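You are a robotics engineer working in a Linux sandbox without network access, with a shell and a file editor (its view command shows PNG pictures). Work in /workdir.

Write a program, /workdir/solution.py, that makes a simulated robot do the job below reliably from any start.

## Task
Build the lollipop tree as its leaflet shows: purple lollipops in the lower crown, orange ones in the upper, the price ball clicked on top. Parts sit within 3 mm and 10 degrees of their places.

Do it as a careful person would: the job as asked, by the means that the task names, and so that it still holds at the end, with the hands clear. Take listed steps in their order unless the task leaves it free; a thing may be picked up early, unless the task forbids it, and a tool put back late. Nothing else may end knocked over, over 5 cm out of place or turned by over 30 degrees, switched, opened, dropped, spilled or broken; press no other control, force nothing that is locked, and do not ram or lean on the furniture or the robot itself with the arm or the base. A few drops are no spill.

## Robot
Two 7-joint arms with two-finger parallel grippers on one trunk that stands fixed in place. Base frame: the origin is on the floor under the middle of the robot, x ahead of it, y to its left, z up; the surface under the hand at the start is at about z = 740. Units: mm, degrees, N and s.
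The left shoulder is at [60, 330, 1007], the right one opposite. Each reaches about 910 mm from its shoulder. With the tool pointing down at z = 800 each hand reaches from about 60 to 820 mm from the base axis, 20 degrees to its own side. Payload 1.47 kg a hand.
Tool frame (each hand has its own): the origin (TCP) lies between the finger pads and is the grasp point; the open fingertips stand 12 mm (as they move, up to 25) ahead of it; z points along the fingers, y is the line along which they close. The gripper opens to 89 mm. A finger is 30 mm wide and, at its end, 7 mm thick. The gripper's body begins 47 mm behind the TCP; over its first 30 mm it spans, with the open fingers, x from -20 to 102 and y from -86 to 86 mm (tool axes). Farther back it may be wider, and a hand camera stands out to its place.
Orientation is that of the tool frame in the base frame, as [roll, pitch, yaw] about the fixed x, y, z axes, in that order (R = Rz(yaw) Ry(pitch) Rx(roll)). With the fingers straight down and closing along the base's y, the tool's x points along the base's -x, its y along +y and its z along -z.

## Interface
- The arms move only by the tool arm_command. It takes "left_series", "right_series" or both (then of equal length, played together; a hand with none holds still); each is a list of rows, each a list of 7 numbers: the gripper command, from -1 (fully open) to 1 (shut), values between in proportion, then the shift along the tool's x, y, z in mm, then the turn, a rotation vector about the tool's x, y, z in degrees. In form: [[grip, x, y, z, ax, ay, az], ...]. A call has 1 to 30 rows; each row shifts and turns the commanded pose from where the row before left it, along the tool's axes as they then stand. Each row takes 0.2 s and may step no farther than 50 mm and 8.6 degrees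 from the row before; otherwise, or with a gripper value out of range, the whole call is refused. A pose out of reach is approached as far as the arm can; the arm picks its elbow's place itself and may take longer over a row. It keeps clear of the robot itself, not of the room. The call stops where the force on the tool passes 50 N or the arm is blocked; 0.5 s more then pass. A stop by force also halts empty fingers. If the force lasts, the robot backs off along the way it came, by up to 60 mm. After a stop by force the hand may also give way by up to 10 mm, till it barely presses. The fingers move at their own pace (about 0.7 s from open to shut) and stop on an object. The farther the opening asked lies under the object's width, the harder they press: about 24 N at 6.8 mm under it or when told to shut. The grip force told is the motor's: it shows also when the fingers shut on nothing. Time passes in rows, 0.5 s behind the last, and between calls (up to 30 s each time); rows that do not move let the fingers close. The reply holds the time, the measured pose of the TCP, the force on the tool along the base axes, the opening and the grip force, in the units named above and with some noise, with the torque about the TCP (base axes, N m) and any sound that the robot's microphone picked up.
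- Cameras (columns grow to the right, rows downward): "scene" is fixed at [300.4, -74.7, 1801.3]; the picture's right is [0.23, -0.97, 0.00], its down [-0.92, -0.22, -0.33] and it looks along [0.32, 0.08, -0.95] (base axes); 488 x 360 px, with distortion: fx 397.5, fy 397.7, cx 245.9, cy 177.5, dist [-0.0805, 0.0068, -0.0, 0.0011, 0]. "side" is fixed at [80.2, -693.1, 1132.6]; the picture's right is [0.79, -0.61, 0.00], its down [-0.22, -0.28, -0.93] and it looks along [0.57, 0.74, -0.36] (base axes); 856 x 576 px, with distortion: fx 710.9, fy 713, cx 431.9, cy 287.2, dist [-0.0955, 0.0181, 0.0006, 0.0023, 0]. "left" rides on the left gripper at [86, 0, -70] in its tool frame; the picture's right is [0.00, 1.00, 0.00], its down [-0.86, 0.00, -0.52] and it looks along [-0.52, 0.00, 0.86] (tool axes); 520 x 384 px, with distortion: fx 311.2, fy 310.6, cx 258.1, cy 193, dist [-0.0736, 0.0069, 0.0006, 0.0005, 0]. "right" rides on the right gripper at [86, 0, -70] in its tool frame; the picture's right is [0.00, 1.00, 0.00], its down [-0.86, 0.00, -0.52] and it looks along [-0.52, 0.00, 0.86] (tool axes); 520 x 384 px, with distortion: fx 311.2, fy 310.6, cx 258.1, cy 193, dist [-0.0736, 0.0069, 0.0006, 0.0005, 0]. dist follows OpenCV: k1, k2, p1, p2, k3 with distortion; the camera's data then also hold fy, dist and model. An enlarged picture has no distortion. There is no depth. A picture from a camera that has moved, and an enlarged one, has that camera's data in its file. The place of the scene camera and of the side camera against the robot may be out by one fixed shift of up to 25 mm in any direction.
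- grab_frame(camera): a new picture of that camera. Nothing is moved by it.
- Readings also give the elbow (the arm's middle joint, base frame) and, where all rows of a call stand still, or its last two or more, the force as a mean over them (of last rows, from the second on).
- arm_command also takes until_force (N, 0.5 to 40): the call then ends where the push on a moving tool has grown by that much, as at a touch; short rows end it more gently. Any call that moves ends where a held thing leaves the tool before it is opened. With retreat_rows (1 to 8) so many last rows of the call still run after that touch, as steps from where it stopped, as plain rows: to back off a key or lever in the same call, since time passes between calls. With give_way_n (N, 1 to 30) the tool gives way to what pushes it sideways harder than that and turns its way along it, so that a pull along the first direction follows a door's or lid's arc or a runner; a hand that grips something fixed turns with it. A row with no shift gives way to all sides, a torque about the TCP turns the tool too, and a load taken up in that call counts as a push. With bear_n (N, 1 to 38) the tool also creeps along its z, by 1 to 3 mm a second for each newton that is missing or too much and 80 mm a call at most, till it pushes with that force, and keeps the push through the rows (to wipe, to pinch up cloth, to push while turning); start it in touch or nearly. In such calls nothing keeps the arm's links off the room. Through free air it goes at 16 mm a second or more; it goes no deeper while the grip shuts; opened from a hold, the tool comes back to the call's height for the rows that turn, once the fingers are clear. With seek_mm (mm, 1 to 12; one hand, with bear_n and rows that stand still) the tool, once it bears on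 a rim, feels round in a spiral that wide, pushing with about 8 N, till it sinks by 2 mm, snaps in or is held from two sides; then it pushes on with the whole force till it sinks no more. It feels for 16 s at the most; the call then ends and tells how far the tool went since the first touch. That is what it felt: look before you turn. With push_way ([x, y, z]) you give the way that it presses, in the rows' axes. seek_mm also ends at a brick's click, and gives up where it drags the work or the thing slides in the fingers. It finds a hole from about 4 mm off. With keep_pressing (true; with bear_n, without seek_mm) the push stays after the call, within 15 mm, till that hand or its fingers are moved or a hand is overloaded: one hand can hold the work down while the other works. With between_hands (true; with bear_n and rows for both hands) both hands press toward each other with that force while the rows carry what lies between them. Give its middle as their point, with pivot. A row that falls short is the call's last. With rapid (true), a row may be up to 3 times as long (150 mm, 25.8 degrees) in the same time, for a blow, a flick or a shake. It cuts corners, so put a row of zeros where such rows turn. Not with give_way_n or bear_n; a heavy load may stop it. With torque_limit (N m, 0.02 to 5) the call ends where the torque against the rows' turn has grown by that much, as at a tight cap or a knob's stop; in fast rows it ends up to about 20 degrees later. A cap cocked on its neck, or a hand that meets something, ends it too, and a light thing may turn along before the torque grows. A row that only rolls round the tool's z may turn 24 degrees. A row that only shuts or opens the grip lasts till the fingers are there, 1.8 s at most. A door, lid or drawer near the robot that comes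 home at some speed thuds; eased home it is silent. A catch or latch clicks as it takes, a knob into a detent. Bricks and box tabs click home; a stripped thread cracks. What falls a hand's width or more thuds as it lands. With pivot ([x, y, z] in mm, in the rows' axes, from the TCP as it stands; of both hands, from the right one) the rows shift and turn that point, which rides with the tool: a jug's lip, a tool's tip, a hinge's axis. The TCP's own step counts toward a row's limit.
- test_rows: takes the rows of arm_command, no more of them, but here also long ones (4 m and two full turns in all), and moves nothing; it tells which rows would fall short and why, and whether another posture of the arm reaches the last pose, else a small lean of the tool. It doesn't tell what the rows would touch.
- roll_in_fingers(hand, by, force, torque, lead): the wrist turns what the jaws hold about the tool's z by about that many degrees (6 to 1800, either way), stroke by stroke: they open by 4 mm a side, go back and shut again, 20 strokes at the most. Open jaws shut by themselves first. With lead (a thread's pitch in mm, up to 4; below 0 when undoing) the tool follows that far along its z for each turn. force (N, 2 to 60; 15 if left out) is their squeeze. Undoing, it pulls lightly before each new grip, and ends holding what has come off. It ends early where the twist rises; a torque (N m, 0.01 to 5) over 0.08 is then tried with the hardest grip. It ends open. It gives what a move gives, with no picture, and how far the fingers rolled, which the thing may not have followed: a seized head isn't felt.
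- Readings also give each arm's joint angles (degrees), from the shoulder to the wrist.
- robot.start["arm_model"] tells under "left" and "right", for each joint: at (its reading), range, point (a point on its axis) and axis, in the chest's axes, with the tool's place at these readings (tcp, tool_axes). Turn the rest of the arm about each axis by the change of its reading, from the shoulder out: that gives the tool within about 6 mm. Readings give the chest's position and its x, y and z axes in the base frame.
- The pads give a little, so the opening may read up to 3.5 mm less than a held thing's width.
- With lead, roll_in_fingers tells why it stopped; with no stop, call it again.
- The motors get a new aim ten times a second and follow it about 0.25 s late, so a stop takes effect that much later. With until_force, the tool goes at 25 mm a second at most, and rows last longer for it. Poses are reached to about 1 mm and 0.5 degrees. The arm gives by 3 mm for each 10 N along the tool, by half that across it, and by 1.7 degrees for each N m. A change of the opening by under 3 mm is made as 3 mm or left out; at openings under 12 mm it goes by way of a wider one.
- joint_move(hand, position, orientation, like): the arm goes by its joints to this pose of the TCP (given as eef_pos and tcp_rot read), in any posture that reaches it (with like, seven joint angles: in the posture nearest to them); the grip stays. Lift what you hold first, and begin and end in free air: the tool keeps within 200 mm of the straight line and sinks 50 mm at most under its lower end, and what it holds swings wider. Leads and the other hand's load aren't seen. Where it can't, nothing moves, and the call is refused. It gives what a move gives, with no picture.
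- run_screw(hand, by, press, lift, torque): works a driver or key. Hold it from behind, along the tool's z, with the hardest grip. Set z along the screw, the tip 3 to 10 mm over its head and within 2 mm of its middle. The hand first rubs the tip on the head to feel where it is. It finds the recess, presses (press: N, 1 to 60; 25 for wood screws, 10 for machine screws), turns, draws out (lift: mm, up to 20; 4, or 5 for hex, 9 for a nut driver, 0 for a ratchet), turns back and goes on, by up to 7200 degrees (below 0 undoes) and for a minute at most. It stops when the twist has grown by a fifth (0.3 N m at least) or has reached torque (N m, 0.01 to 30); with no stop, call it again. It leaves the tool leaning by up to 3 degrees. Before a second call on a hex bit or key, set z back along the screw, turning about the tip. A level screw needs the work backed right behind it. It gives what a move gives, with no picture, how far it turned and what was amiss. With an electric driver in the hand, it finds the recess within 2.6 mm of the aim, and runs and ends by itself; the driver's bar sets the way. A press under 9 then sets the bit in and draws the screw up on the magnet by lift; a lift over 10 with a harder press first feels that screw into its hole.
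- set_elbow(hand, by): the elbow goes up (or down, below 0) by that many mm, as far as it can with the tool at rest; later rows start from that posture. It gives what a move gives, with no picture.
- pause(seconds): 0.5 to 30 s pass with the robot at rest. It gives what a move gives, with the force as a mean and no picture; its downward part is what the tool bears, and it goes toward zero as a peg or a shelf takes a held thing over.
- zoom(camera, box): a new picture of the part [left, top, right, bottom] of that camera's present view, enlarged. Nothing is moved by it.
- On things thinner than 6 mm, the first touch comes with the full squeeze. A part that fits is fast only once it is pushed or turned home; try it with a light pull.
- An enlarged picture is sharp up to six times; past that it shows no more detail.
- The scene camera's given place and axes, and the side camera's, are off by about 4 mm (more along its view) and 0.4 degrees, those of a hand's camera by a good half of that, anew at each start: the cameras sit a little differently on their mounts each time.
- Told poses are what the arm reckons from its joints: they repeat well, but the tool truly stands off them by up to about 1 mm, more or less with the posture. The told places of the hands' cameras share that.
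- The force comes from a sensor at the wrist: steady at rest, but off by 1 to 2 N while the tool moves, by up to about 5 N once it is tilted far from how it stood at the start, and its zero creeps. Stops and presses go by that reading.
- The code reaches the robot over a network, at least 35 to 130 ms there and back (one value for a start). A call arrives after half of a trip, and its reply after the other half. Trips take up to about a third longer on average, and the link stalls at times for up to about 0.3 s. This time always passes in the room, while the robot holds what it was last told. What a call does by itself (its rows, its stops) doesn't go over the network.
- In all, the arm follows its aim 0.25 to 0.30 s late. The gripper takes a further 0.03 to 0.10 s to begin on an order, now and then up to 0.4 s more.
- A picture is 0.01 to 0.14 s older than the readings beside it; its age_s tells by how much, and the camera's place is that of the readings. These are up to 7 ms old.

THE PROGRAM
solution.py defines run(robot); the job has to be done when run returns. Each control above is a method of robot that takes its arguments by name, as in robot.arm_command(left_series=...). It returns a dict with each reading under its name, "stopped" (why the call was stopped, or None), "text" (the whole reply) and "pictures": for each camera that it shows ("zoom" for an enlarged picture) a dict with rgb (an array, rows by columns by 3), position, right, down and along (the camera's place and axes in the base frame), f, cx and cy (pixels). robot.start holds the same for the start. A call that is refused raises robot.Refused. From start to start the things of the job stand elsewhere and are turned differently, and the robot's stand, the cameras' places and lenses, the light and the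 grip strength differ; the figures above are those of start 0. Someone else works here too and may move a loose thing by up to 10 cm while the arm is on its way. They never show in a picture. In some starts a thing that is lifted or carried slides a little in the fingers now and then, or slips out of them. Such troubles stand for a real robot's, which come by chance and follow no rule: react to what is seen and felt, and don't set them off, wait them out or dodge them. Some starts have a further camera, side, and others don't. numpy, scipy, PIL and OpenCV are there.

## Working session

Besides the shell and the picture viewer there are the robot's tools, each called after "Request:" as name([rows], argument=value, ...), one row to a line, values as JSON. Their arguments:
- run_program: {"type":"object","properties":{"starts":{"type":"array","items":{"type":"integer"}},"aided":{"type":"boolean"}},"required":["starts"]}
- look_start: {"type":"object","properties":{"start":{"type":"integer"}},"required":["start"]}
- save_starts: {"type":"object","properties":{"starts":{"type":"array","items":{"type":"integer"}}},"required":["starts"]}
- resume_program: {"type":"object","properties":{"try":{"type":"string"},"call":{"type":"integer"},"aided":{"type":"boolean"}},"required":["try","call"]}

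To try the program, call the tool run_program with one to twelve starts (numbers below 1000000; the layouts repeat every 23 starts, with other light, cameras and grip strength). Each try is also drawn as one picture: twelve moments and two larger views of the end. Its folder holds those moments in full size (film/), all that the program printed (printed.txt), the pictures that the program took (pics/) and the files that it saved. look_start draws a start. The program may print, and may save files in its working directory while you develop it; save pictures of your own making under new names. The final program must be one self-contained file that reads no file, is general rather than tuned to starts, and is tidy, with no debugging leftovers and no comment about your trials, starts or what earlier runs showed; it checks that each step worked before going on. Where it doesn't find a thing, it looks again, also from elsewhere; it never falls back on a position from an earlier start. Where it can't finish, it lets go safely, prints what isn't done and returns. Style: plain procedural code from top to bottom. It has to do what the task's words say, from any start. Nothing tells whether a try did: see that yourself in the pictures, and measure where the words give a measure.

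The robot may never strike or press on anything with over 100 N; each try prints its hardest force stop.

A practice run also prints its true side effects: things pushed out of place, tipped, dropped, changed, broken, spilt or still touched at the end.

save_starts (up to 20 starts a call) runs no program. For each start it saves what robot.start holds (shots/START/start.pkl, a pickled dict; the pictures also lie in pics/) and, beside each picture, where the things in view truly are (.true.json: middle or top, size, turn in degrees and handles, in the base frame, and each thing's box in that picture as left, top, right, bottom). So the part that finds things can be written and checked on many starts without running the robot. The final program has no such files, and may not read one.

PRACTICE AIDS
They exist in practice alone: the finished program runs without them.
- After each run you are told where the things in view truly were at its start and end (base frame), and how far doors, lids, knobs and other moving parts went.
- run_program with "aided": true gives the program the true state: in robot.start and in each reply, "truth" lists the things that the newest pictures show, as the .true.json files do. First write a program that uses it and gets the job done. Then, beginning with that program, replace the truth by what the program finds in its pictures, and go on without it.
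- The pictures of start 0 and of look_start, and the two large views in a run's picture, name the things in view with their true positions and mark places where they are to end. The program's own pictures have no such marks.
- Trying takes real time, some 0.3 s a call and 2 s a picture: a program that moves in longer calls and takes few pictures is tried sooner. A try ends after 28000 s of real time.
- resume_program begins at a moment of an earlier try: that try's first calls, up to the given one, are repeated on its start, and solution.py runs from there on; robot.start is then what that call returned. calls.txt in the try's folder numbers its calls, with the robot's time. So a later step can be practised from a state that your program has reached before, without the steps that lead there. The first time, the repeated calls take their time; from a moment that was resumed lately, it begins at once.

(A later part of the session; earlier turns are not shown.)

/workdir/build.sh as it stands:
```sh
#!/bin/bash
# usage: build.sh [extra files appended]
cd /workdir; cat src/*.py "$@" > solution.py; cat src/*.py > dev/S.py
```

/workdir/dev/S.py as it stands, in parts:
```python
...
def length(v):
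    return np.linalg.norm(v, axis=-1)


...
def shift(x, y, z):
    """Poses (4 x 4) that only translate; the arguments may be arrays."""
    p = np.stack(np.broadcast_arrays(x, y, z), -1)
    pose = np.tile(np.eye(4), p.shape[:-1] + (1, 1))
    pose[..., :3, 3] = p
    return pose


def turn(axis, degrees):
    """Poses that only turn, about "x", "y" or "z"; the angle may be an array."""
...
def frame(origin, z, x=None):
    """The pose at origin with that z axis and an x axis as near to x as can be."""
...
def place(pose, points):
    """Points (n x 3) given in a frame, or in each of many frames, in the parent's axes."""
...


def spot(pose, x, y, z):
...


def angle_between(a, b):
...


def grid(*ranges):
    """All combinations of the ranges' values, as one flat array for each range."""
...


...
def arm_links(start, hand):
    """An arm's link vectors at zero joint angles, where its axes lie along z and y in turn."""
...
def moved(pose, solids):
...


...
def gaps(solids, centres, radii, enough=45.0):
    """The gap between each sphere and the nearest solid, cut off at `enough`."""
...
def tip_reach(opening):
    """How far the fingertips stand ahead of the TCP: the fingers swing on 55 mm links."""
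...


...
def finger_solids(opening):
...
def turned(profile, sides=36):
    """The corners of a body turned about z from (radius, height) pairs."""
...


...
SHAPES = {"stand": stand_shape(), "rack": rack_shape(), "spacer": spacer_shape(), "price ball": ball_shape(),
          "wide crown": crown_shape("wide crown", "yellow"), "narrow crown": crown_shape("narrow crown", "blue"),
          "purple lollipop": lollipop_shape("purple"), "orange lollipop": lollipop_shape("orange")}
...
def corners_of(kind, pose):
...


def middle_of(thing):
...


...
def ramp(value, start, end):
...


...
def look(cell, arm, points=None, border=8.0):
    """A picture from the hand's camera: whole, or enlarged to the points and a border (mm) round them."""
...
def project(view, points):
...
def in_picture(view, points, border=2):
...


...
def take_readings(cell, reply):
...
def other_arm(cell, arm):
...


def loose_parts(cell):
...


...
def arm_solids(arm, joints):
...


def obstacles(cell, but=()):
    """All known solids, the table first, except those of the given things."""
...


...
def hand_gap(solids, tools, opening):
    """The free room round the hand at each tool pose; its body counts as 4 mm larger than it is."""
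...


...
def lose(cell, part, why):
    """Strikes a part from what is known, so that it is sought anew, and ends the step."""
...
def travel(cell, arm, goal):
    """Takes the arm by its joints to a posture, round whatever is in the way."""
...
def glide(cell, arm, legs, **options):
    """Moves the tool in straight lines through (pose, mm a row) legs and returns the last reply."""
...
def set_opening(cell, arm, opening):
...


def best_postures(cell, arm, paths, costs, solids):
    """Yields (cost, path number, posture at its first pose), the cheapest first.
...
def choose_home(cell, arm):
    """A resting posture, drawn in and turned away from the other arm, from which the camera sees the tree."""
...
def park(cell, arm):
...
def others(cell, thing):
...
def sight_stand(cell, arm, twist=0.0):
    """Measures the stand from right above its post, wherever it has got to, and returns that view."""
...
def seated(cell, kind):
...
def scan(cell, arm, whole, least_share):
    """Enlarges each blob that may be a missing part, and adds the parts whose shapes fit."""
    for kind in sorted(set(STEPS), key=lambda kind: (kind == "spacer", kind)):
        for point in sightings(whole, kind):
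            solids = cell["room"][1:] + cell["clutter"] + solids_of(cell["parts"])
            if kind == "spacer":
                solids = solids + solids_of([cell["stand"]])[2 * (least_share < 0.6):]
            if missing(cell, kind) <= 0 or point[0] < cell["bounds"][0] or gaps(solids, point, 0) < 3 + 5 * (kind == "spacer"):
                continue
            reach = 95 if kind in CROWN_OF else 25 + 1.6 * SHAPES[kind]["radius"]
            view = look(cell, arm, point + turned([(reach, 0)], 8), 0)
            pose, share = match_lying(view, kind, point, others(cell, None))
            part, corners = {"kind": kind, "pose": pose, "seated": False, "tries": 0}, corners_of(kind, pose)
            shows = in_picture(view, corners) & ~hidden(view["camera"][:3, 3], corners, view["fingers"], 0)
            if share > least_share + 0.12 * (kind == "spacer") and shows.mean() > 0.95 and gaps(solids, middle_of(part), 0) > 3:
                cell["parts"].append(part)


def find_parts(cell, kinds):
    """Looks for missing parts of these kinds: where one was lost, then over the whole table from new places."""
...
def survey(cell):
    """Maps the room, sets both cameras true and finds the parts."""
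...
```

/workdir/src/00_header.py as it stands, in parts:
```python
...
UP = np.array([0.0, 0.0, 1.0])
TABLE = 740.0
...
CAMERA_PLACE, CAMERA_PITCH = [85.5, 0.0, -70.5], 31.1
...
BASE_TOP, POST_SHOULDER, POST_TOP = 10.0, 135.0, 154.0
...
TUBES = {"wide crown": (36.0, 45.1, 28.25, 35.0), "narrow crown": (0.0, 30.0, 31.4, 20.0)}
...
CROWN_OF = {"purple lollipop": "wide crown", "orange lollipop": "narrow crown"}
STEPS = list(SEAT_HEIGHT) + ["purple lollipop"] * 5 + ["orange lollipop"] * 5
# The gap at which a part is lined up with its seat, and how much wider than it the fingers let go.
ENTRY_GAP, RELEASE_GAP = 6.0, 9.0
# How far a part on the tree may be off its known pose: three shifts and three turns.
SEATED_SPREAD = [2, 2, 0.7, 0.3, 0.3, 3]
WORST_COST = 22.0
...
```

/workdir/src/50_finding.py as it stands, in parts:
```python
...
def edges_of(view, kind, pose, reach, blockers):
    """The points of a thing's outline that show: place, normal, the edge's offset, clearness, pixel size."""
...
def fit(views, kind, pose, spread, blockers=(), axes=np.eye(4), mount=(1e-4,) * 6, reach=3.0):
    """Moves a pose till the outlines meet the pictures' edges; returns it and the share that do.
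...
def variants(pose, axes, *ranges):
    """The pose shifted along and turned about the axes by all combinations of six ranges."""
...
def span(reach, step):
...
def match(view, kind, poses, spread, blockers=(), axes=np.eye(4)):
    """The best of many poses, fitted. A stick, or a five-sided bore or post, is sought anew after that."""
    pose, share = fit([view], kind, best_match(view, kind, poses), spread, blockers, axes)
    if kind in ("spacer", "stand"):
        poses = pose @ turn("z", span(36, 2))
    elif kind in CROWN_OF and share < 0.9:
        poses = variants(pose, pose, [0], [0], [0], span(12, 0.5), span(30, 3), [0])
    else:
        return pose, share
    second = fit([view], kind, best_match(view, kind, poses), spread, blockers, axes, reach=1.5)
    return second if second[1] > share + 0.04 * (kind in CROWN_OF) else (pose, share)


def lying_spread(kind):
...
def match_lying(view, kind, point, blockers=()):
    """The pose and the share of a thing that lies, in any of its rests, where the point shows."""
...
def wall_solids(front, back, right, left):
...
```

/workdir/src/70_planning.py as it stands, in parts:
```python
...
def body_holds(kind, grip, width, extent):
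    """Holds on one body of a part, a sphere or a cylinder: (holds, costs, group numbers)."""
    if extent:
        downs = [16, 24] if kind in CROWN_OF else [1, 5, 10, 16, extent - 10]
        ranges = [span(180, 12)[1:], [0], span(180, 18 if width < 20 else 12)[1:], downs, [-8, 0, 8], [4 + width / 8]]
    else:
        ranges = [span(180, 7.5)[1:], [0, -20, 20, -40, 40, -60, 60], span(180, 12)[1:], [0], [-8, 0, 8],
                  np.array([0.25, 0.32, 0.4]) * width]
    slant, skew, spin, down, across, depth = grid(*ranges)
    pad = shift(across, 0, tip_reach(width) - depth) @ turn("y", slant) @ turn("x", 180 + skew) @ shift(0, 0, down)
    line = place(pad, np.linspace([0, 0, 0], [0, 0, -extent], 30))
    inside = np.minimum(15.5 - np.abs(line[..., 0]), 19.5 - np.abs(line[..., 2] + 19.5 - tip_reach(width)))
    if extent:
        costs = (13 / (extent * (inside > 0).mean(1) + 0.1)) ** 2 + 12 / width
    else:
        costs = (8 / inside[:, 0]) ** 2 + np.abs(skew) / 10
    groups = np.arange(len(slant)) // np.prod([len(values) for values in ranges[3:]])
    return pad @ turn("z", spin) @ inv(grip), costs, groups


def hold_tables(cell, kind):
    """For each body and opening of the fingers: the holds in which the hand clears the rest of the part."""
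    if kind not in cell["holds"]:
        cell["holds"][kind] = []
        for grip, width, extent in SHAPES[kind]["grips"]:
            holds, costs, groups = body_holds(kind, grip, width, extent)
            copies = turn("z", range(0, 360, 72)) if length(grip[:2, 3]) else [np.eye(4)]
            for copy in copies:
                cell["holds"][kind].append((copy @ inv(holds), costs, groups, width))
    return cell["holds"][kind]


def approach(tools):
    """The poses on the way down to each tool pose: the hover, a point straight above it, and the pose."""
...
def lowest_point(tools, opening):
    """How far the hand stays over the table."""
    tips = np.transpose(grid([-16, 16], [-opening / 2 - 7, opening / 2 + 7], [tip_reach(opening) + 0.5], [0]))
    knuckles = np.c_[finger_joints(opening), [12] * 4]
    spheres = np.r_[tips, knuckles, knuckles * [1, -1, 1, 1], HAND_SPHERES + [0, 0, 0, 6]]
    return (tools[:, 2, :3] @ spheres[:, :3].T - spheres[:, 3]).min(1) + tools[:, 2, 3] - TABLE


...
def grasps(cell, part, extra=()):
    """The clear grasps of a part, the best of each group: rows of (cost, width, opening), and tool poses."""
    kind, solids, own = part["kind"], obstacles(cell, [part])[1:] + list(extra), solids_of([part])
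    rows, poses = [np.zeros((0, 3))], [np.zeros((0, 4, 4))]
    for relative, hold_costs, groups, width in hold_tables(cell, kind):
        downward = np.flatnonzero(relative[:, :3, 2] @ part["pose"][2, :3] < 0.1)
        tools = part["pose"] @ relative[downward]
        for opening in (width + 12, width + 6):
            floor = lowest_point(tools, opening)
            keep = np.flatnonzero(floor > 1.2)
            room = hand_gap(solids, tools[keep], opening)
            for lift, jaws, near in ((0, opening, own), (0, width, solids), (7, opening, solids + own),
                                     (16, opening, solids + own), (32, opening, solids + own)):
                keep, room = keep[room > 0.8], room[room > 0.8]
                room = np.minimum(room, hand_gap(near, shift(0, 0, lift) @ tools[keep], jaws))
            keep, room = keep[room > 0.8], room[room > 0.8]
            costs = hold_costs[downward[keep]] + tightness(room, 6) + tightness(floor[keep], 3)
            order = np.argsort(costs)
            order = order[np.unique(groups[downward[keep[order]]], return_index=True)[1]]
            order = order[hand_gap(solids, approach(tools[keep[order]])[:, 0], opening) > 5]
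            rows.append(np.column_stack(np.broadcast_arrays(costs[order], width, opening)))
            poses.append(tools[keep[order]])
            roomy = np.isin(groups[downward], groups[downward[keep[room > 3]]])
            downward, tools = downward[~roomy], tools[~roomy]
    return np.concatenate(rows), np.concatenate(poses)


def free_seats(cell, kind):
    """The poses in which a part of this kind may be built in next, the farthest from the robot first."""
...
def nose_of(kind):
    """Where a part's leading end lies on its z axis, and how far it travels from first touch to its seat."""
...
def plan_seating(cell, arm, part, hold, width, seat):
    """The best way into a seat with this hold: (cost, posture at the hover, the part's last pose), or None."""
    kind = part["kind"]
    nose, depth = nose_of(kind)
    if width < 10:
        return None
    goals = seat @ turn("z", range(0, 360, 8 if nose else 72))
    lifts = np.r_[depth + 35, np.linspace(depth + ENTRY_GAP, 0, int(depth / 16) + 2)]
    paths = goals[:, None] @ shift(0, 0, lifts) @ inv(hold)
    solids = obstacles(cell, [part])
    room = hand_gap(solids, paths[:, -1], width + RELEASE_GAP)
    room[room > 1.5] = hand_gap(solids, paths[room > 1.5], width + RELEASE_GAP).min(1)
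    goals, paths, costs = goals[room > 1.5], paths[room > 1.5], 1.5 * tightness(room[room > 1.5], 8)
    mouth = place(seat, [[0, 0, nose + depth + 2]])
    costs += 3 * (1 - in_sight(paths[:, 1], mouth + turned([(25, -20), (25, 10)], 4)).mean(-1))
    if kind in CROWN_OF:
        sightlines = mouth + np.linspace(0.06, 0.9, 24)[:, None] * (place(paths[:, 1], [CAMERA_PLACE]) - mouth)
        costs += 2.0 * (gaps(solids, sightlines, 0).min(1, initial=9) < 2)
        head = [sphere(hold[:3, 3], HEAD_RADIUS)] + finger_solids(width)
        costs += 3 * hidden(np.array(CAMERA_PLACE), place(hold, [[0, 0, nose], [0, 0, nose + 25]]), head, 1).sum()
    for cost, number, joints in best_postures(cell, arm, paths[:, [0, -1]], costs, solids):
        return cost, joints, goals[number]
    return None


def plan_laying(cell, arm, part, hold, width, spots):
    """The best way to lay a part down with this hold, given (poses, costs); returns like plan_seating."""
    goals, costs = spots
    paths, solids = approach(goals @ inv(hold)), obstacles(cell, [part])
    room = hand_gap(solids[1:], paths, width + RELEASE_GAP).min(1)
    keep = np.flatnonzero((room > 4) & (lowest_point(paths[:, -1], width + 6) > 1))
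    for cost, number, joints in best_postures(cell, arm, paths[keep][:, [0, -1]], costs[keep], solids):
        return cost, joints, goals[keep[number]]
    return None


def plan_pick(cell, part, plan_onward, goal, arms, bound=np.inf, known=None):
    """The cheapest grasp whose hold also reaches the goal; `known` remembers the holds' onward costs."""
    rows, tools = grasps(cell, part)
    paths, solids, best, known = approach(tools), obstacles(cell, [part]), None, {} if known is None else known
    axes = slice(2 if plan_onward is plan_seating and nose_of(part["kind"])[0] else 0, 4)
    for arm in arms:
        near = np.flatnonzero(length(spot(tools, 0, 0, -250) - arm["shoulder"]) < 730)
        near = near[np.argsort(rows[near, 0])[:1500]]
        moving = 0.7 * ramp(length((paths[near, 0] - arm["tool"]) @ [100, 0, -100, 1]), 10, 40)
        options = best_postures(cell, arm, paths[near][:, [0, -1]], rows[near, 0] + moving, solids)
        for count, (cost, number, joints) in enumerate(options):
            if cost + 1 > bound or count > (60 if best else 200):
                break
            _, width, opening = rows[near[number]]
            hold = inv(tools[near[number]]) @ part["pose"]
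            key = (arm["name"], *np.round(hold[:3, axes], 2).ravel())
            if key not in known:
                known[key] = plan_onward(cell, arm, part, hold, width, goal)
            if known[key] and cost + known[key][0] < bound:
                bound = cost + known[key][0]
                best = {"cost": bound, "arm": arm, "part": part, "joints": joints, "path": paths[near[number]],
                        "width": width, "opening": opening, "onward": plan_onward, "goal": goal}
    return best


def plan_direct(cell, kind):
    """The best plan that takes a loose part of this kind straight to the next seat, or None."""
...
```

```bash
cd /workdir && python3 - <<'E'
p='src/70_planning.py';s=open(p).read()
s=s.replace("[tip_reach(opening) + 0.5], [0]","[25.0], [0]")
s=s.replace('''"""For each body and opening of the fingers: the holds in which the hand clears the rest of the part."""''','''"""For each body of a part: the tool's poses in the part's frame, their costs and groups, and the width."""''')
s=s.replace('''    rows, poses = [np.zeros((0, 3))], [np.zeros((0, 4, 4))]
''','''    rows, poses = [np.zeros((0, 3))], [np.zeros((0, 4, 4))]
    pose = frame(part["pose"][:3, 3], part["pose"][:3, 2]) if kind in ROUND else part["pose"]
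''')
s=s.replace('''relative[:, :3, 2] @ part["pose"][2, :3] < 0.1)
        tools = part["pose"] @ relative[downward]''','''relative[:, :3, 2] @ pose[2, :3] < -0.1)
        tools = pose @ relative[downward]''')
s=s.replace("range(0, 360, 8 if nose else 72)","range(0, 360, 8 if kind in ROUND else 72)").replace('''and nose_of(part["kind"])[0] else''','''and part["kind"] in ROUND else''')
s=s.replace('''    for cost, number, joints in best_postures(cell, arm, paths[:, [0, -1]], costs, solids):
        return cost, joints, goals[number]''','''    if kind == "spacer":
        costs += 2 * ramp(angle_between(hold[:3, 2], CAMERA_PLACE), 45, 70)
    for cost, number, joints in best_postures(cell, arm, paths[:, [0, -1]], costs, solids):
        return cost, joints, goals[number]''')
s=s.replace('''    paths, solids = approach(goals @ inv(hold)), obstacles(cell, [part])
    room = hand_gap(solids[1:], paths, width + RELEASE_GAP).min(1)
    keep = np.flatnonzero((room > 4) & (lowest_point(paths[:, -1], width + 6) > 1))
    for cost, number, joints in best_postures(cell, arm, paths[keep][:, [0, -1]], costs[keep], solids):''','''    fall = np.maximum(1 - lowest_point(goals @ inv(hold), width + 6), 0)
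    goals, costs = (shift(0, 0, fall) @ goals)[fall < 15], (costs + fall / 2)[fall < 15]
    paths, solids = approach(goals @ inv(hold)), obstacles(cell, [part])
    keep = np.flatnonzero(hand_gap(solids[1:], paths, width + RELEASE_GAP).min(1) > 4)
    for cost, number, joints in best_postures(cell, arm, paths[keep][:, [0, -1]], costs[keep], solids):''')
s=s.replace('''        ranges = [span(180, 7.5)[1:], [0, -20, 20, -40, 40, -60, 60], span''','''        skews = span(60, 20) if kind in CROWN_OF else span(30, 30)
        ranges = [span(180, 7.5)[1:], skews, span''')
s+='''

def handy_spots(cell, part):
    """Poses on free stretches of the table, each with the cost of building the part in from there."""
    kind, (front, _, _, _) = part["kind"], cell["bounds"]
    points = np.transpose(grid(np.arange(front + 100, 700, 20), span(400, 20), [TABLE + 12]))
    merit = gaps(obstacles(cell, [part])[1:], points, 0, 110.0) - length(points[:, :2] - [380, 0]) / 15
    merit -= np.maximum(210 - length(points - middle_of(cell["stand"])), 0) / 2
    seats, poses, costs, known = free_seats(cell, kind), [], [], {}
    for _ in range(3):
        point = points[np.argmax(merit)]
        merit[length(points - point) < 130] -= 25
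        for rest in SHAPES[kind]["rests"]:
            centre = corners_of(kind, rest)
            centred = shift(*-(centre.min(0) + centre.max(0))[:2] / 2, 0) @ rest
            for pose in shift(*point[:2], 0) @ turn("z", range(0, 360, 45 if abs(rest[2, 2]) < 0.9 else 360)) @ centred:
                plan = plan_pick(cell, dict(part, pose=pose), plan_seating, seats[0], cell["arms"].values(), WORST_COST, known)
                spins = pose @ turn("z", range(0, 360, 72 if kind in TUBES and abs(rest[2, 2]) < 0.9 else 12))
                poses.append(spins)
                costs.append(np.full(len(spins), plan["cost"] if plan else 2 * WORST_COST))
    return np.concatenate(poses), np.concatenate(costs)


def plan_relocation(cell, parts):
    """A plan that lays one of the parts down in a handier place, or None."""
    for part in sorted(parts, key=lambda part: part["tries"]):
        if len(grasps(cell, part)[0]):
            plan = plan_pick(cell, part, plan_laying, handy_spots(cell, part), cell["arms"].values())
            if plan:
                return plan
    return None
'''
open(p,'w').write(s)
p='src/00_header.py';s=open(p).read()
s=s.replace("ENTRY_GAP, RELEASE_GAP = 6.0, 9.0","ENTRY_GAP, RELEASE_GAP = 6.0, 12.0")
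s=s.replace('STEPS = list','ROUND = list(CROWN_OF) + ["price ball"]\nSTEPS = list')
open(p,'w').write(s)
p='src/50_finding.py';s=open(p).read()
s=s.replace('''        poses = variants(pose, pose, [0]''','''        facing = frame(pose[:3, 3], pose[:3, 2], view["camera"][:3, 3] - pose[:3, 3])
        poses = variants(facing, facing, [0]''')
open(p,'w').write(s)
E
cat > src/80_steps.py <<'E'


# ---------------------------------------------------------------- taking and laying down

def confirm(cell, arm, part):
    """Measures a loose part from close by, and its neighbours with it."""
    kind = part["kind"]
    view = look(cell, arm, corners_of(kind, part["pose"]), 20)
    found = [match(view, kind, part["pose"][None], lying_spread(kind), others(cell, part))]
    if found[0][1] < 0.7:
        found.append(match_lying(view, kind, middle_of(part), others(cell, part)))
    pose, share = max(found, key=lambda entry: entry[1])
    trace("confirm", kind, share, pose[:3, 3] - part["pose"][:3, 3], view=view, show=[(kind, pose)])  # dev
    if share < 0.45:
        lose(cell, part, "isn't where it was")
    part["pose"] = pose
    for other in loose_parts(cell):
        if other is not part and in_picture(view, corners_of(other["kind"], other["pose"])).all():
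            pose, share = fit([view], other["kind"], other["pose"], lying_spread(other["kind"]), others(cell, other))
            other["pose"] = pose if share > 0.7 else other["pose"]


def measure_hold(cell, arm):
    """Finds how the load truly sits in the fingers, searching ever wider; tells whether it was made out."""
    kind, tool = arm["load"]["kind"], arm["tool"]
    pose, pads, found = tool @ arm["hold"], tool @ shift(0, 0, 17), []
    if kind in ROUND:
        pose = frame(pose[:3, 3], pose[:3, 2], spot(tool, *CAMERA_PLACE) - pose[:3, 3])
    for slide, swing, enough in ((0, 0, 0.75), (6, 15, 0.6), (12, 60, 0.4)):
        view = look(cell, arm, corners_of(kind, pose), 10 + swing)
        poses = variants(pose, pads, span(slide, 2), [0], span(slide, 2), [0], span(swing, 3), span(swing / 4, 3))
        found.append(match(view, kind, poses, [3, 0.7, 3, 2, 3, 2], axes=tool))
        best, share = max(found, key=lambda entry: entry[1])
        trace("hold", share, (inv(tool) @ best)[:3, 3] - arm["hold"][:3, 3], angle_between(best[:3, 2], pose[:3, 2]), view=view, show=[(kind, best)])  # dev
        if share > enough:
            arm["hold"] = inv(tool) @ best
            return True
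    return False


def pick(cell, plan):
    """Hovers over the part, looks again, then goes down, grips and lifts it."""
    arm, part = plan["arm"], plan["part"]
    part["tries"] += 1
    park(cell, other_arm(cell, arm))
    for _ in range(3):
        set_opening(cell, arm, 60)
        travel(cell, arm, plan["joints"])
        confirm(cell, arm, part)
        plan = plan_pick(cell, part, plan["onward"], plan["goal"], [arm])
        if plan is None or np.abs(plan["joints"] - arm["joints"]).max() < 25:
            break
    if plan is None or np.abs(plan["joints"] - arm["joints"]).max() >= 25:
        raise RuntimeError("the %s can't be gripped as planned" % part["kind"])
    hover, above, grasp = plan["path"]
    trace("pick", describe(plan))  # dev
    set_opening(cell, arm, plan["opening"])
    glide(cell, arm, [(hover, 20), (above, 15)])
    reply = glide(cell, arm, [(shift(0, 0, 22) @ grasp, 5), (shift(0, 0, 4) @ grasp, 2.5), (grasp, 1.3)], until_force=5)
    if reply["stopped"] and length(arm["tool"][:3, 3] - grasp[:3, 3]) > 3:
        glide(cell, arm, [(above, 10), (hover, 20)])
        raise RuntimeError("the fingers met something beside the %s" % part["kind"])
    set_opening(cell, arm, 0)
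    if not max(plan["width"] - 5, 0.4) < arm["opening"] < plan["width"] + 4:
        let_go(cell, arm, plan["opening"], [above, hover])
        raise RuntimeError("the fingers didn't close on the %s" % part["kind"])
    arm.update({"load": part, "hold": inv(arm["tool"]) @ part["pose"], "held width": plan["width"]})
    glide(cell, arm, [(shift(0, 0, 6) @ grasp, 3), (above, 9), (hover, 18)])
    measure_hold(cell, arm)


def let_go(cell, arm, opening, way_out):
    if arm["load"]:
        arm["load"]["pose"], arm["load"] = arm["tool"] @ arm["hold"], None
    set_opening(cell, arm, opening)
    glide(cell, arm, zip(way_out, (8, 18)))


def lay_down(cell, arm, spots):
    """Sets the load down gently on the table."""
    part, width = arm["load"], arm["held width"]
    plan = plan_laying(cell, arm, part, arm["hold"], width, spots)
    if plan is None:
        raise RuntimeError("there is no place to lay the %s down" % part["kind"])
    travel(cell, arm, plan[1])
    hover, above, tool = approach((plan[2] @ inv(arm["hold"]))[None])[0]
    trace("lay", plan[0], plan[2][:3, 3])  # dev
    glide(cell, arm, [(above, 15)])
    glide(cell, arm, [(shift(0, 0, 12) @ tool, 4), (tool, 1.2)], until_force=4)
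    let_go(cell, arm, width + RELEASE_GAP, [above, hover])
    set_opening(cell, arm, 60)
    confirm(cell, arm, part)


# ---------------------------------------------------------------- building in

def views_at_tree(cell, arm, kind, pose):
    """Enlarged views of a part at the tree by both cameras, each set true on the crown or post it goes to."""
    anchor = seated(cell, CROWN_OF[kind])[0] if kind in CROWN_OF else cell["stand"]
    focus = corners_of(anchor["kind"], anchor["pose"])
    focus = focus if kind in CROWN_OF else place(anchor["pose"], turned([(10, 100), (10, POST_TOP)], 4))
    spread = SEATED_SPREAD if kind in CROWN_OF else [2, 2, 0.7, 0.05, 0.05, 0.1]
    views, anchored = [], False
    for viewer in (arm, other_arm(cell, arm)):
        view = look(cell, viewer, np.r_[focus, corners_of(kind, pose)])
        if viewer is not arm:
            view["fingers"] += moved(arm["tool"], finger_solids(arm["opening"])) + arm_solids(arm, arm["joints"])[:-1]
        blockers = others(cell, anchor) + moved(pose, SHAPES[kind]["solids"])
        seen, share = fit([view], anchor["kind"], anchor["pose"], spread, blockers)
        trace(" anchor", viewer["name"], share, seen[:3, 3] - anchor["pose"][:3, 3], angle_between(seen[:3, 0], anchor["pose"][:3, 0]), view=view, show=[(anchor["kind"], seen, blockers)])  # dev
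        if share > 0.5:
            view["camera"], anchored = anchor["pose"] @ inv(seen) @ view["camera"], True
        if share > 0.5 or viewer is arm:
            views.append(view)
    return views if anchored else []


def sight_load(cell, arm):
    """Measures the load against the tree, and corrects the hold by that; tells whether both were seen."""
    kind, pose = arm["load"]["kind"], arm["tool"] @ arm["hold"]
    views = views_at_tree(cell, arm, kind, pose)
    if not views:
        return False
    seen = fit(views, kind, pose, [2, 2, 2, 1.5, 1.5, 1.5], others(cell, None))[0]
    share = fit(views[:1], kind, seen, [0.01] * 6, others(cell, None), reach=1.0)[1]
    trace(" sight", share, spot(seen, 0, 0, nose_of(kind)[0]) - spot(pose, 0, 0, nose_of(kind)[0]), angle_between(seen[:3, 2], pose[:3, 2]), angle_between(seen[:3, 0], pose[:3, 0]), view=views, show=[(kind, seen, others(cell, None))])  # dev
    if share > 0.55:
        arm["hold"] = inv(arm["tool"]) @ seen
    return share > 0.55


def tool_for(arm, seat, lift):
    """The aim that has the load that far out of its seat, turned about its axis as little as may be."""
    pose = arm["tool"] @ arm["hold"]
    if arm["load"]["kind"] in ROUND:
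        seat = frame(seat[:3, 3], seat[:3, 2], pose[:3, 0])
    return seat @ shift(0, 0, lift) @ inv(arm["hold"])


def line_up(cell, arm, seat):
    """Brings the load's leading end right before its seat, by sight."""
    nose, depth = nose_of(arm["load"]["kind"])
    glide(cell, arm, [(tool_for(arm, seat, depth + ENTRY_GAP), 8)])
    for _ in range(4):
        if not sight_load(cell, arm):
            return False
        pose = inv(seat) @ arm["tool"] @ arm["hold"]
        miss = length(spot(pose, 0, 0, nose)[:2]) + angle_between(pose[:3, 2], UP) / 4
        trace(" miss", spot(pose, 0, 0, nose), miss)  # dev
        glide(cell, arm, [(tool_for(arm, seat, depth + ENTRY_GAP) @ inv(arm["tool"]) @ arm["aim"], 3)])
        if miss < 1.5:
            return True
    return False


def push_in(cell, arm, seat):
    """Slides the load along its seat's axis, slowly at the mouth and at the end, till it bears."""
    kind, start = arm["load"]["kind"], arm["aim"]
    way = nose_of(kind)[1] + ENTRY_GAP
    if kind in CROWN_OF:
        force, legs = 5, [(ENTRY_GAP + 6, 1.3), (way - 4, 2.5), (way + 4, 1.0)]
    elif kind == "price ball":
        force, legs = 30, [(ENTRY_GAP + 3, 1.5), (way + 12, 1.0)]
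    else:
        force, legs = 8, [(ENTRY_GAP + 26, 1.8), (way - 5, 4.0), (way + 3, 1.0)]
    return glide(cell, arm, [(shift(*-far * seat[:3, 2]) @ start, step) for far, step in legs], until_force=force)


def is_home(kind, pose, seat):
    off = inv(seat) @ pose
    return abs(off[2, 3]) < 2 and length(spot(off, 0, 0, nose_of(kind)[0] + 20)[:2]) < 2.5 and off[2, 2] > 0.99


def build_in(cell, arm):
    """Takes the load to the next seat and puts it in; tells whether the hold allowed that."""
    part, width = arm["load"], arm["held width"]
    kind = part["kind"]
    depth = nose_of(kind)[1]
    for _ in range(4):
        plan = plan_seating(cell, arm, part, arm["hold"], width, free_seats(cell, kind)[0])
        if plan is None:
            return False
        _, joints, seat = plan
        trace("seat", plan[0], joints)  # dev
        travel(cell, arm, joints)
        hover, planned = arm["aim"], arm["hold"]
        if not measure_hold(cell, arm):
            return False
        if length((arm["hold"] - planned) @ [0, 0, -80, 1]) > 6:
            continue
        if not sight_load(cell, arm):
            park(cell, arm)
            sight_stand(cell, other_arm(cell, arm))
            park(cell, other_arm(cell, arm))
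            continue
        if line_up(cell, arm, seat):
            entry = arm["aim"]
            push_in(cell, arm, seat)
            trace(" pushed", (inv(seat) @ arm["tool"] @ arm["hold"])[:3, 3], arm["force"])  # dev
            sight_load(cell, arm)
            trace(" seen", (inv(seat) @ arm["tool"] @ arm["hold"])[:3, 3])  # dev
            if is_home(kind, arm["tool"] @ arm["hold"], seat) or DEV_ACCEPT:
                way_out = [shift(*far * seat[:3, 2]) @ arm["aim"] for far in (24, depth + 35)]
                let_go(cell, arm, width + RELEASE_GAP, way_out)
                part["seated"] = True
                trace_truth(cell, part, seat)  # dev
                return True
            glide(cell, arm, [(entry, 5)])
        glide(cell, arm, [(hover, 10)])
    return False


def do_step(cell, kind):
    """Does the next thing toward building in a part of this kind."""
    arm = next((arm for arm in cell["arms"].values() if arm["load"]), None)
    if arm is None:
        if cell["lost at"] is not None or not any(part["kind"] == kind for part in loose_parts(cell)):
            find_parts(cell, STEPS)
        plan = plan_direct(cell, kind) or plan_relocation(cell, [p for p in loose_parts(cell) if p["kind"] == kind])
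        if plan is None:
            raise RuntimeError("no %s can be taken" % kind)
        trace("PLAN", kind, describe(plan), dump=cell)  # dev
        pick(cell, plan)
        arm = plan["arm"]
        if plan["onward"] is plan_laying:
            return lay_down(cell, arm, plan["goal"])
    if arm["load"]["kind"] != kind or not build_in(cell, arm):
        lay_down(cell, arm, handy_spots(cell, arm["load"]))
E
cat > src/90_run.py <<'E'


# ---------------------------------------------------------------- the job

def new_cell(robot):
    """What is known at the start. Till the room has been seen, the arms stay close to the shoulders."""
    cell = {"robot": robot, "arms": {}, "room": wall_solids(200, 1000, -530, 530), "clutter": [], "parts": [],
            "stand": None, "lost at": None, "holds": {}}
    for hand in ("left", "right"):
        cell["arms"][hand] = {**arm_links(robot.start, hand), "name": hand, "mount": np.eye(4),
                              "table colour": None, "grip": -1.0, "load": None}
    take_readings(cell, robot.start)
    for arm in cell["arms"].values():
        arm["aim"] = arm["tool"]
        choose_home(cell, arm)
    return cell


def steps_left(cell):
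    return [kind for number, kind in enumerate(STEPS) if STEPS[:number].count(kind) >= len(seated(cell, kind))]


def run(robot):
    robot = dev_wrap(robot)  # dev
    cell = new_cell(robot)
    survey(cell)
    for _ in range(DEV_STEPS):
        if not steps_left(cell):
            break
        try:
            do_step(cell, steps_left(cell)[0])
        except RuntimeError as trouble:
            print(trouble)
    for arm in cell["arms"].values():
        park(cell, arm)
    print("left:", steps_left(cell))
E
cat > dev/hooks.py <<'E'


import pickle, time, os, builtins
DEV_STEPS = 24
DEV_ACCEPT = True
_D = {"n": 0, "clock": 0, "truth": [], "calls": 0}
def _fmt(a):
    if isinstance(a, np.ndarray) and a.ndim: return "[" + " ".join("%.1f" % v for v in a.ravel()) + "]"
    return "%.2f" % a if isinstance(a, (float, np.floating, np.ndarray)) else str(a)
def print(*a):
    builtins.print("%d" % _D["clock"], *a); trace("!!", *a)
def trace(*a, view=None, show=(), dump=None):
    tag = ""
    for v in ([] if view is None else view if isinstance(view, list) else [view]):
        im = np.clip(v["image"] * 150, 0, 255).astype(np.uint8)
        for kind, pose, *bl in show:
            P, n, o, c, px = edges_of(v, kind, pose, 0.8, bl[0] if bl else ())
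            m = ramp(c, 0.05, 0.3) * ramp(np.abs(o) - 0.6 * px, 0.8, 0.3)
            for p, k in zip(project(v, P), m):
                cv2.circle(im, (int(p[0] * 16), int(p[1] * 16)), 22, (0, 255, 0) if k > .5 else (255, 0, 0), -1, shift=4)
        os.makedirs("dbg", exist_ok=True); _D["n"] += 1
        cv2.putText(im, "%d %s" % (_D["n"], a[0]), (4, 24), 0, .8, (0, 0, 255), 2)
        cv2.imwrite("dbg/%d.jpg" % _D["n"], im[..., ::-1]); tag += " #%d" % _D["n"]
    if dump is not None:
        os.makedirs("dbg", exist_ok=True)
        pickle.dump(dict(dump, robot=None, holds={}), open("dbg/cell%d.pkl" % _D["calls"], "wb"))
    open("trace.txt", "a").write("%d/%d " % (_D["clock"], _D["calls"]) + " ".join(map(_fmt, a)) + tag + "\n")
def describe(plan):
    t = plan['path'][-1]; h = inv(t) @ plan['part']['pose']
    return (f"{plan['arm']['name'][0]} {'LAY ' if plan['onward'] is plan_laying else ''}c{plan['cost']:.1f} at {plan['part']['pose'][:2,3].astype(int)} w{plan['width']:.0f}/{plan['opening']:.0f} "
            f"a{np.degrees(np.arctan2(-h[0,2],-h[2,2])):.0f} sk{np.degrees(np.arcsin(h[1,2])):.0f} o{h[[0,2],3].round()} roll{np.degrees(np.arcsin(t[2,1])):.0f}")
def trace_truth(cell, part, seat):
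    if "truth" not in cell["robot"].start: return
    T = [t for h in ("left", "right") for t in cell["robot"].grab_frame(camera=h)["truth"]]
    z = -35.4 if part["kind"] in CROWN_OF else -6.1 if part["kind"] == "price ball" else SHAPES[part["kind"]]["middle"][2]
    m = spot(seat, 0, 0, z)
    T = [t for t in T if part["kind"].split()[-1] in t["name"]]
    if T:
        t = min(T, key=lambda t: length(np.array(t["centre"]) - m))
        trace(" TRUTH", np.array(t["centre"]), t.get("tilt"), "off in seat axes", (np.array(t["centre"]) - m) @ seat[:3, :3])
class dev_wrap:
    def __init__(s, r): s.r = r; s.start = r.start; s.Refused = r.Refused
    def __getattr__(s, name):
        def call(**k):
            rep = getattr(s.r, name)(**k); _D["calls"] += 1
            _D["clock"] = rep.get("clock", _D["clock"])
            extra = {key: rep[key] for key in rep if "sound" in key or "hear" in key}
            if rep.get("stopped") or extra: trace("  <", name, (rep.get("stopped") or "")[:150], extra or "")
            elif any(w in rep.get("text", "") for w in ("click", "thud", "crack")): trace("  <", rep["text"][-200:])
            return rep
        return call
E
./build.sh dev/hooks.py; python3 -c "import solution"
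```

```text
(no output)
```

Request:
run_program(starts=[2], aided=true)

```text
start 2: the program ran to its end; ended at 684 s after 471 calls; force stops 0; side effects: lolly purple is still touched; picture: runs/009_start2/film.png
truly, at the start (base frame, mm): black tree stand middle [575.0, 60.0, 817.0], turned -90.0 degrees; wide crown middle [673.0, 224.0, 761.0], turned 90.0 degrees; lollipop middle [596.0, 228.0, 748.0], turned 0.0 degrees; lollipop middle [388.0, 431.0, 748.0], turned -7.0 degrees; lollipop middle [371.0, 236.0, 748.0], turned -7.0 degrees; lollipop middle [651.0, 115.0, 748.0], turned 11.0 degrees; lollipop middle [426.0, -77.0, 748.0], turned -176.0 degrees; narrow crown middle [407.0, 52.0, 761.0], turned 61.0 degrees; lollipop middle [711.0, 72.0, 748.0], turned 21.0 degrees; lollipop middle [475.0, 521.0, 748.0], turned 129.0 degrees; lollipop middle [708.0, -194.0, 748.0], turned -103.0 degrees; lollipop middle [450.0, -209.0, 748.0], turned -178.0 degrees; lollipop middle [730.0, -52.0, 748.0], turned 115.0 degrees; white spacer middle [433.0, 336.0, 755.0], turned -8.0 degrees; red price ball middle [380.0, -176.0, 764.0], turned -129.0 degrees; wooden lollipop rack middle [540.0, -185.0, 756.0], turned -90.0 degrees
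truly, at the end (base frame, mm): black tree stand middle [575.0, 60.0, 817.0], turned -90.0 degrees; wide crown middle [578.0, 63.0, 781.0], turned 54.0 degrees; lollipop middle [327.0, -264.0, 748.0], turned 108.0 degrees; lollipop middle [612.0, 109.0, 807.0], turned 148.0 degrees; lollipop middle [385.0, 191.0, 748.0], turned -130.0 degrees; lollipop middle [317.0, 484.0, 1032.0], turned 31.0 degrees; lollipop middle [632.0, 42.0, 805.0], turned -2.0 degrees; narrow crown middle [572.0, 61.0, 853.0], turned -18.0 degrees; lollipop middle [711.0, 72.0, 748.0], turned 21.0 degrees; lollipop middle [475.0, 521.0, 748.0], turned 129.0 degrees; lollipop middle [708.0, -194.0, 748.0], turned -103.0 degrees; lollipop middle [450.0, -209.0, 748.0], turned -178.0 degrees; lollipop middle [730.0, -52.0, 748.0], turned 115.0 degrees; white spacer middle [575.0, 60.0, 817.0], turned -89.0 degrees; red price ball middle [575.0, 60.0, 906.0], turned -100.0 degrees; wooden lollipop rack middle [540.0, 305.0, 756.0], turned -90.0 degrees
679 a move was refused: it found no way there; nothing moved
679 a move was refused: it found no way there; nothing moved
679 a move was refused: it found no way there; nothing moved
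679 a move was refused: it found no way there; nothing moved
679 a move was refused: it found no way there; nothing moved
679 a move was refused: it found no way there; nothing moved
679 a move was refused: it found no way there; nothing moved
679 a move was refused: it found no way there; nothing moved
679 a move was refused: it found no way there; nothing moved
679 a move was refused: it found no way there; nothing moved
679 a move was refused: it found no way there; nothing moved
679 a move was refused: it found no way there; nothing moved
679 a move was refused: it found no way there; nothing moved
679 a move was refused: it found no way there; nothing moved
684 left: ['purple lollipop', 'purple lollipop', 'purple lollipop', 'orange lollipop', 'orange lollipop', 'orange lollipop', 'orange lollipop', 'orange lollipop']
```

```bash
cd /workdir; grep -v "anchor" runs/009_start2/trace.txt | cut -c1-135 | head -90
```

```text
58/56 PLAN wide crown l c1.6 at [673 219] w30/42 a48 sk-0 o[27. 34.] roll-0
66/59 confirm wide crown 0.83 [-0.5 0.3 -0.2] #1
66/59 pick l c1.0 at [672 219] w30/42 a48 sk-0 o[27. 34.] roll-0
79/65 hold 0.86 [-0.1 0.0 0.3] 0.53 #2
79/65 seat 0.13 [6.4 37.0 5.9 72.6 38.8 93.0 60.0]
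82/68 hold 0.87 [0.3 0.3 -0.4] 0.23 #3
82/70  sight 0.86 [0.1 -0.5 0.6] 0.62 0.56 #6 #7
84/73  sight 0.87 [0.4 0.6 -0.2] 0.20 0.18 #10 #11
84/73  miss [1.0 -0.0 149.2] 1.03
96/76   < arm_command stopped in row 18 (left hand): the force on the tool changed by as much as was asked; the commanded pose now lies
96/76  pushed [0.0 -0.9 10.1] [0.0 0.2 -0.2]
96/78  sight 0.76 [-0.2 0.5 -0.3] 0.03 0.13 #14 #15
96/78  seen [0.5 -0.7 9.8]
101/82  TRUTH [578.0 63.0 781.0] 0 off in seat axes [3.5 -2.7 10.0]
101/82 PLAN spacer l c3.5 at [432 336] w25/37 a-36 sk0 o[-16.  29.] roll-0
107/86 confirm spacer 0.94 [0.2 -0.1 0.1] #16
107/86 pick l c2.7 at [433 336] w25/37 a-36 sk-0 o[-16.  29.] roll-0
119/92 hold 0.94 [-1.6 -0.0 0.6] 1.64 #17
119/92 seat 2.18 [53.0 17.9 -14.4 102.3 -38.5 60.1 102.0]
120/94 hold 0.97 [-0.6 0.7 -0.7] 1.11 #18
120/96  sight 0.94 [-0.1 -0.0 0.1] 0.08 0.31 #21 #22
122/99  sight 0.93 [0.4 0.0 -0.3] 0.87 0.14 #25 #26
122/99  miss [0.0 0.0 108.0] 0.32
129/101   < arm_command stopped in row 24 (left hand): the force on the tool changed by as much as was asked; the commanded pose now li
129/101  pushed [0.3 -0.2 61.5] [1.2 -0.9 -4.7]
129/103  sight 0.89 [-0.2 -0.2 1.6] 1.17 0.33 #29 #30
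129/103  seen [0.1 0.0 63.1]
133/107  TRUTH [575.0 60.0 817.0] 0 off in seat axes [0.5 0.3 10.0]
133/107 PLAN narrow crown l c0.9 at [409  54] w12/24 a-4 sk-0 o[-34.  34.] roll-0
139/110 confirm narrow crown 0.79 [-0.7 -0.3 -0.1] #31
139/110 pick l c1.4 at [408  54] w12/24 a-4 sk-0 o[-34.  34.] roll0
150/116 hold 0.32 [-0.3 0.2 -0.4] 0.03 #32
150/117 hold 0.32 [-0.3 0.2 -0.4] 0.03 #33
150/118 hold 0.32 [-0.3 0.2 -0.4] 0.03 #34
150/118 seat 0.01 [31.8 21.6 -3.2 88.9 5.5 70.2 -99.0]
155/121 hold 0.44 [-0.5 0.1 -0.4] 0.29 #35
155/122 hold 0.44 [-0.5 0.1 -0.4] 0.29 #36
155/123 hold 0.44 [-0.5 0.1 -0.4] 0.29 #37
155/125  sight 0.22 [0.1 -0.1 0.3] 0.25 0.57 #40 #41
168/129 seat 0.00 [29.3 20.7 -3.8 90.0 -2.3 71.4 117.0]
170/131 hold 0.11 [-0.0 0.1 -0.0] 0.12 #42
170/132 hold 0.11 [-0.0 0.1 -0.0] 0.12 #43
170/133 hold 0.23 [-15.0 -5.8 -8.8] 22.16 #44
203/134 lay 2.12 [328.2 40.0 740.0]
213/140 confirm narrow crown 0.84 [-0.3 -0.1 -0.1] #45
213/140 PLAN narrow crown l c4.4 at [327  39] w12/24 a-4 sk-0 o[-34.  34.] roll0
217/142 confirm narrow crown 0.83 [-0.1 0.1 -0.1] #46
217/142 pick l c1.4 at [327  39] w12/24 a-4 sk-0 o[-34.  34.] roll0
229/148 hold 0.33 [1.2 0.1 -0.1] 0.09 #47
229/149 hold 0.33 [1.2 0.1 -0.1] 0.09 #48
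229/150 hold 0.37 [-11.9 9.9 -12.3] 26.28 #49
229/150 seat 0.00 [30.9 21.2 -2.2 89.5 5.2 69.7 -99.0]
233/152 hold 0.43 [0.3 -0.2 0.1] 0.15 #50
233/153 hold 0.43 [0.3 -0.2 0.1] 0.15 #51
233/154 hold 0.43 [0.3 -0.2 0.1] 0.15 #52
233/156  sight 0.46 [-0.2 0.2 0.6] 0.35 0.20 #55 #56
245/160 seat 0.01 [30.3 21.2 -1.6 89.4 5.1 69.8 -99.0]
249/162 hold 0.77 [-0.9 -0.1 3.0] 1.18 #57
249/164  sight 0.73 [-1.8 -1.9 1.4] 4.85 1.35 #60 #61
251/167  sight 0.61 [-0.5 -0.8 0.3] 0.94 0.59 #64 #65
251/167  miss [0.3 0.9 78.6] 1.20
259/169   < arm_command stopped in row 30 (left hand): the force on the tool changed by as much as was asked; the commanded pose now li
259/169  pushed [0.1 1.4 10.9] [-0.6 -3.4 0.8]
259/171  seen [0.1 1.4 10.9]
262/175  TRUTH [572.0 61.0 853.0] 0 off in seat axes [3.2 0.6 9.9]
262/175 PLAN price ball l c1.0 at [ 381 -176] w35/47 a-7 sk-0 o[ 0. 10.] roll0
269/178 confirm price ball 0.96 [-1.1 0.3 0.1] #68
269/178 pick l c0.3 at [ 380 -176] w35/47 a-7 sk-0 o[ 0. 10.] roll-0
282/184 hold 0.93 [0.7 -0.1 -0.0] 0.22 #69
282/184 seat 0.00 [28.1 15.1 -0.7 99.4 0.6 57.6 -3.0]
284/186 hold 0.97 [0.1 0.4 -0.0] 0.11 #70
284/188  sight 0.97 [-0.5 1.1 -0.1] 0.12 0.12 #73 #74
287/191  sight 0.97 [0.6 -0.8 0.4] 0.32 0.19 #77 #78
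287/191  miss [1.4 -0.7 -10.9] 1.63
288/194  sight 0.98 [-0.0 -0.4 -0.3] 0.11 0.11 #81 #82
288/194  miss [-0.7 -0.2 -13.3] 0.80
295/196   < arm_command  {'heard': 'snap'}
295/196  pushed [2.1 -1.1 0.3] [-6.8 0.2 18.4]
295/198  seen [2.1 -1.1 0.3]
299/202  TRUTH [575.0 60.0 906.0] 0 off in seat axes [0.1 -0.7 -0.0]
299/202 PLAN purple lollipop l c1.8 at [424 -42] w24/36 a-68 sk-0 o[ 8. 17.] roll-0
306/206 confirm purple lollipop 0.93 [-1.3 -0.2 -0.0] #85
306/206 pick l c1.5 at [423 -42] w24/36 a-68 sk-0 o[ 8. 17.] roll-0
316/212 hold 0.65 [1.2 0.6 -1.2] 0.24 #86
316/213 hold 0.65 [1.2 0.6 -1.2] 0.24 #87
316/213 seat 0.27 [3.8 54.1 6.8 64.7 55.4 77.9 -78.0]
322/216 hold 0.71 [-2.4 -0.7 -1.4] 1.29 #88
322/217 hold 0.71 [-2.4 -0.7 -1.4] 1.29 #89
322/219  sight 0.64 [-0.3 2.0 -1.9] 0.28 0.15 #92 #93
324/222  sight 0.72 [0.7 -0.9 1.2] 0.34 0.12 #96 #97
```

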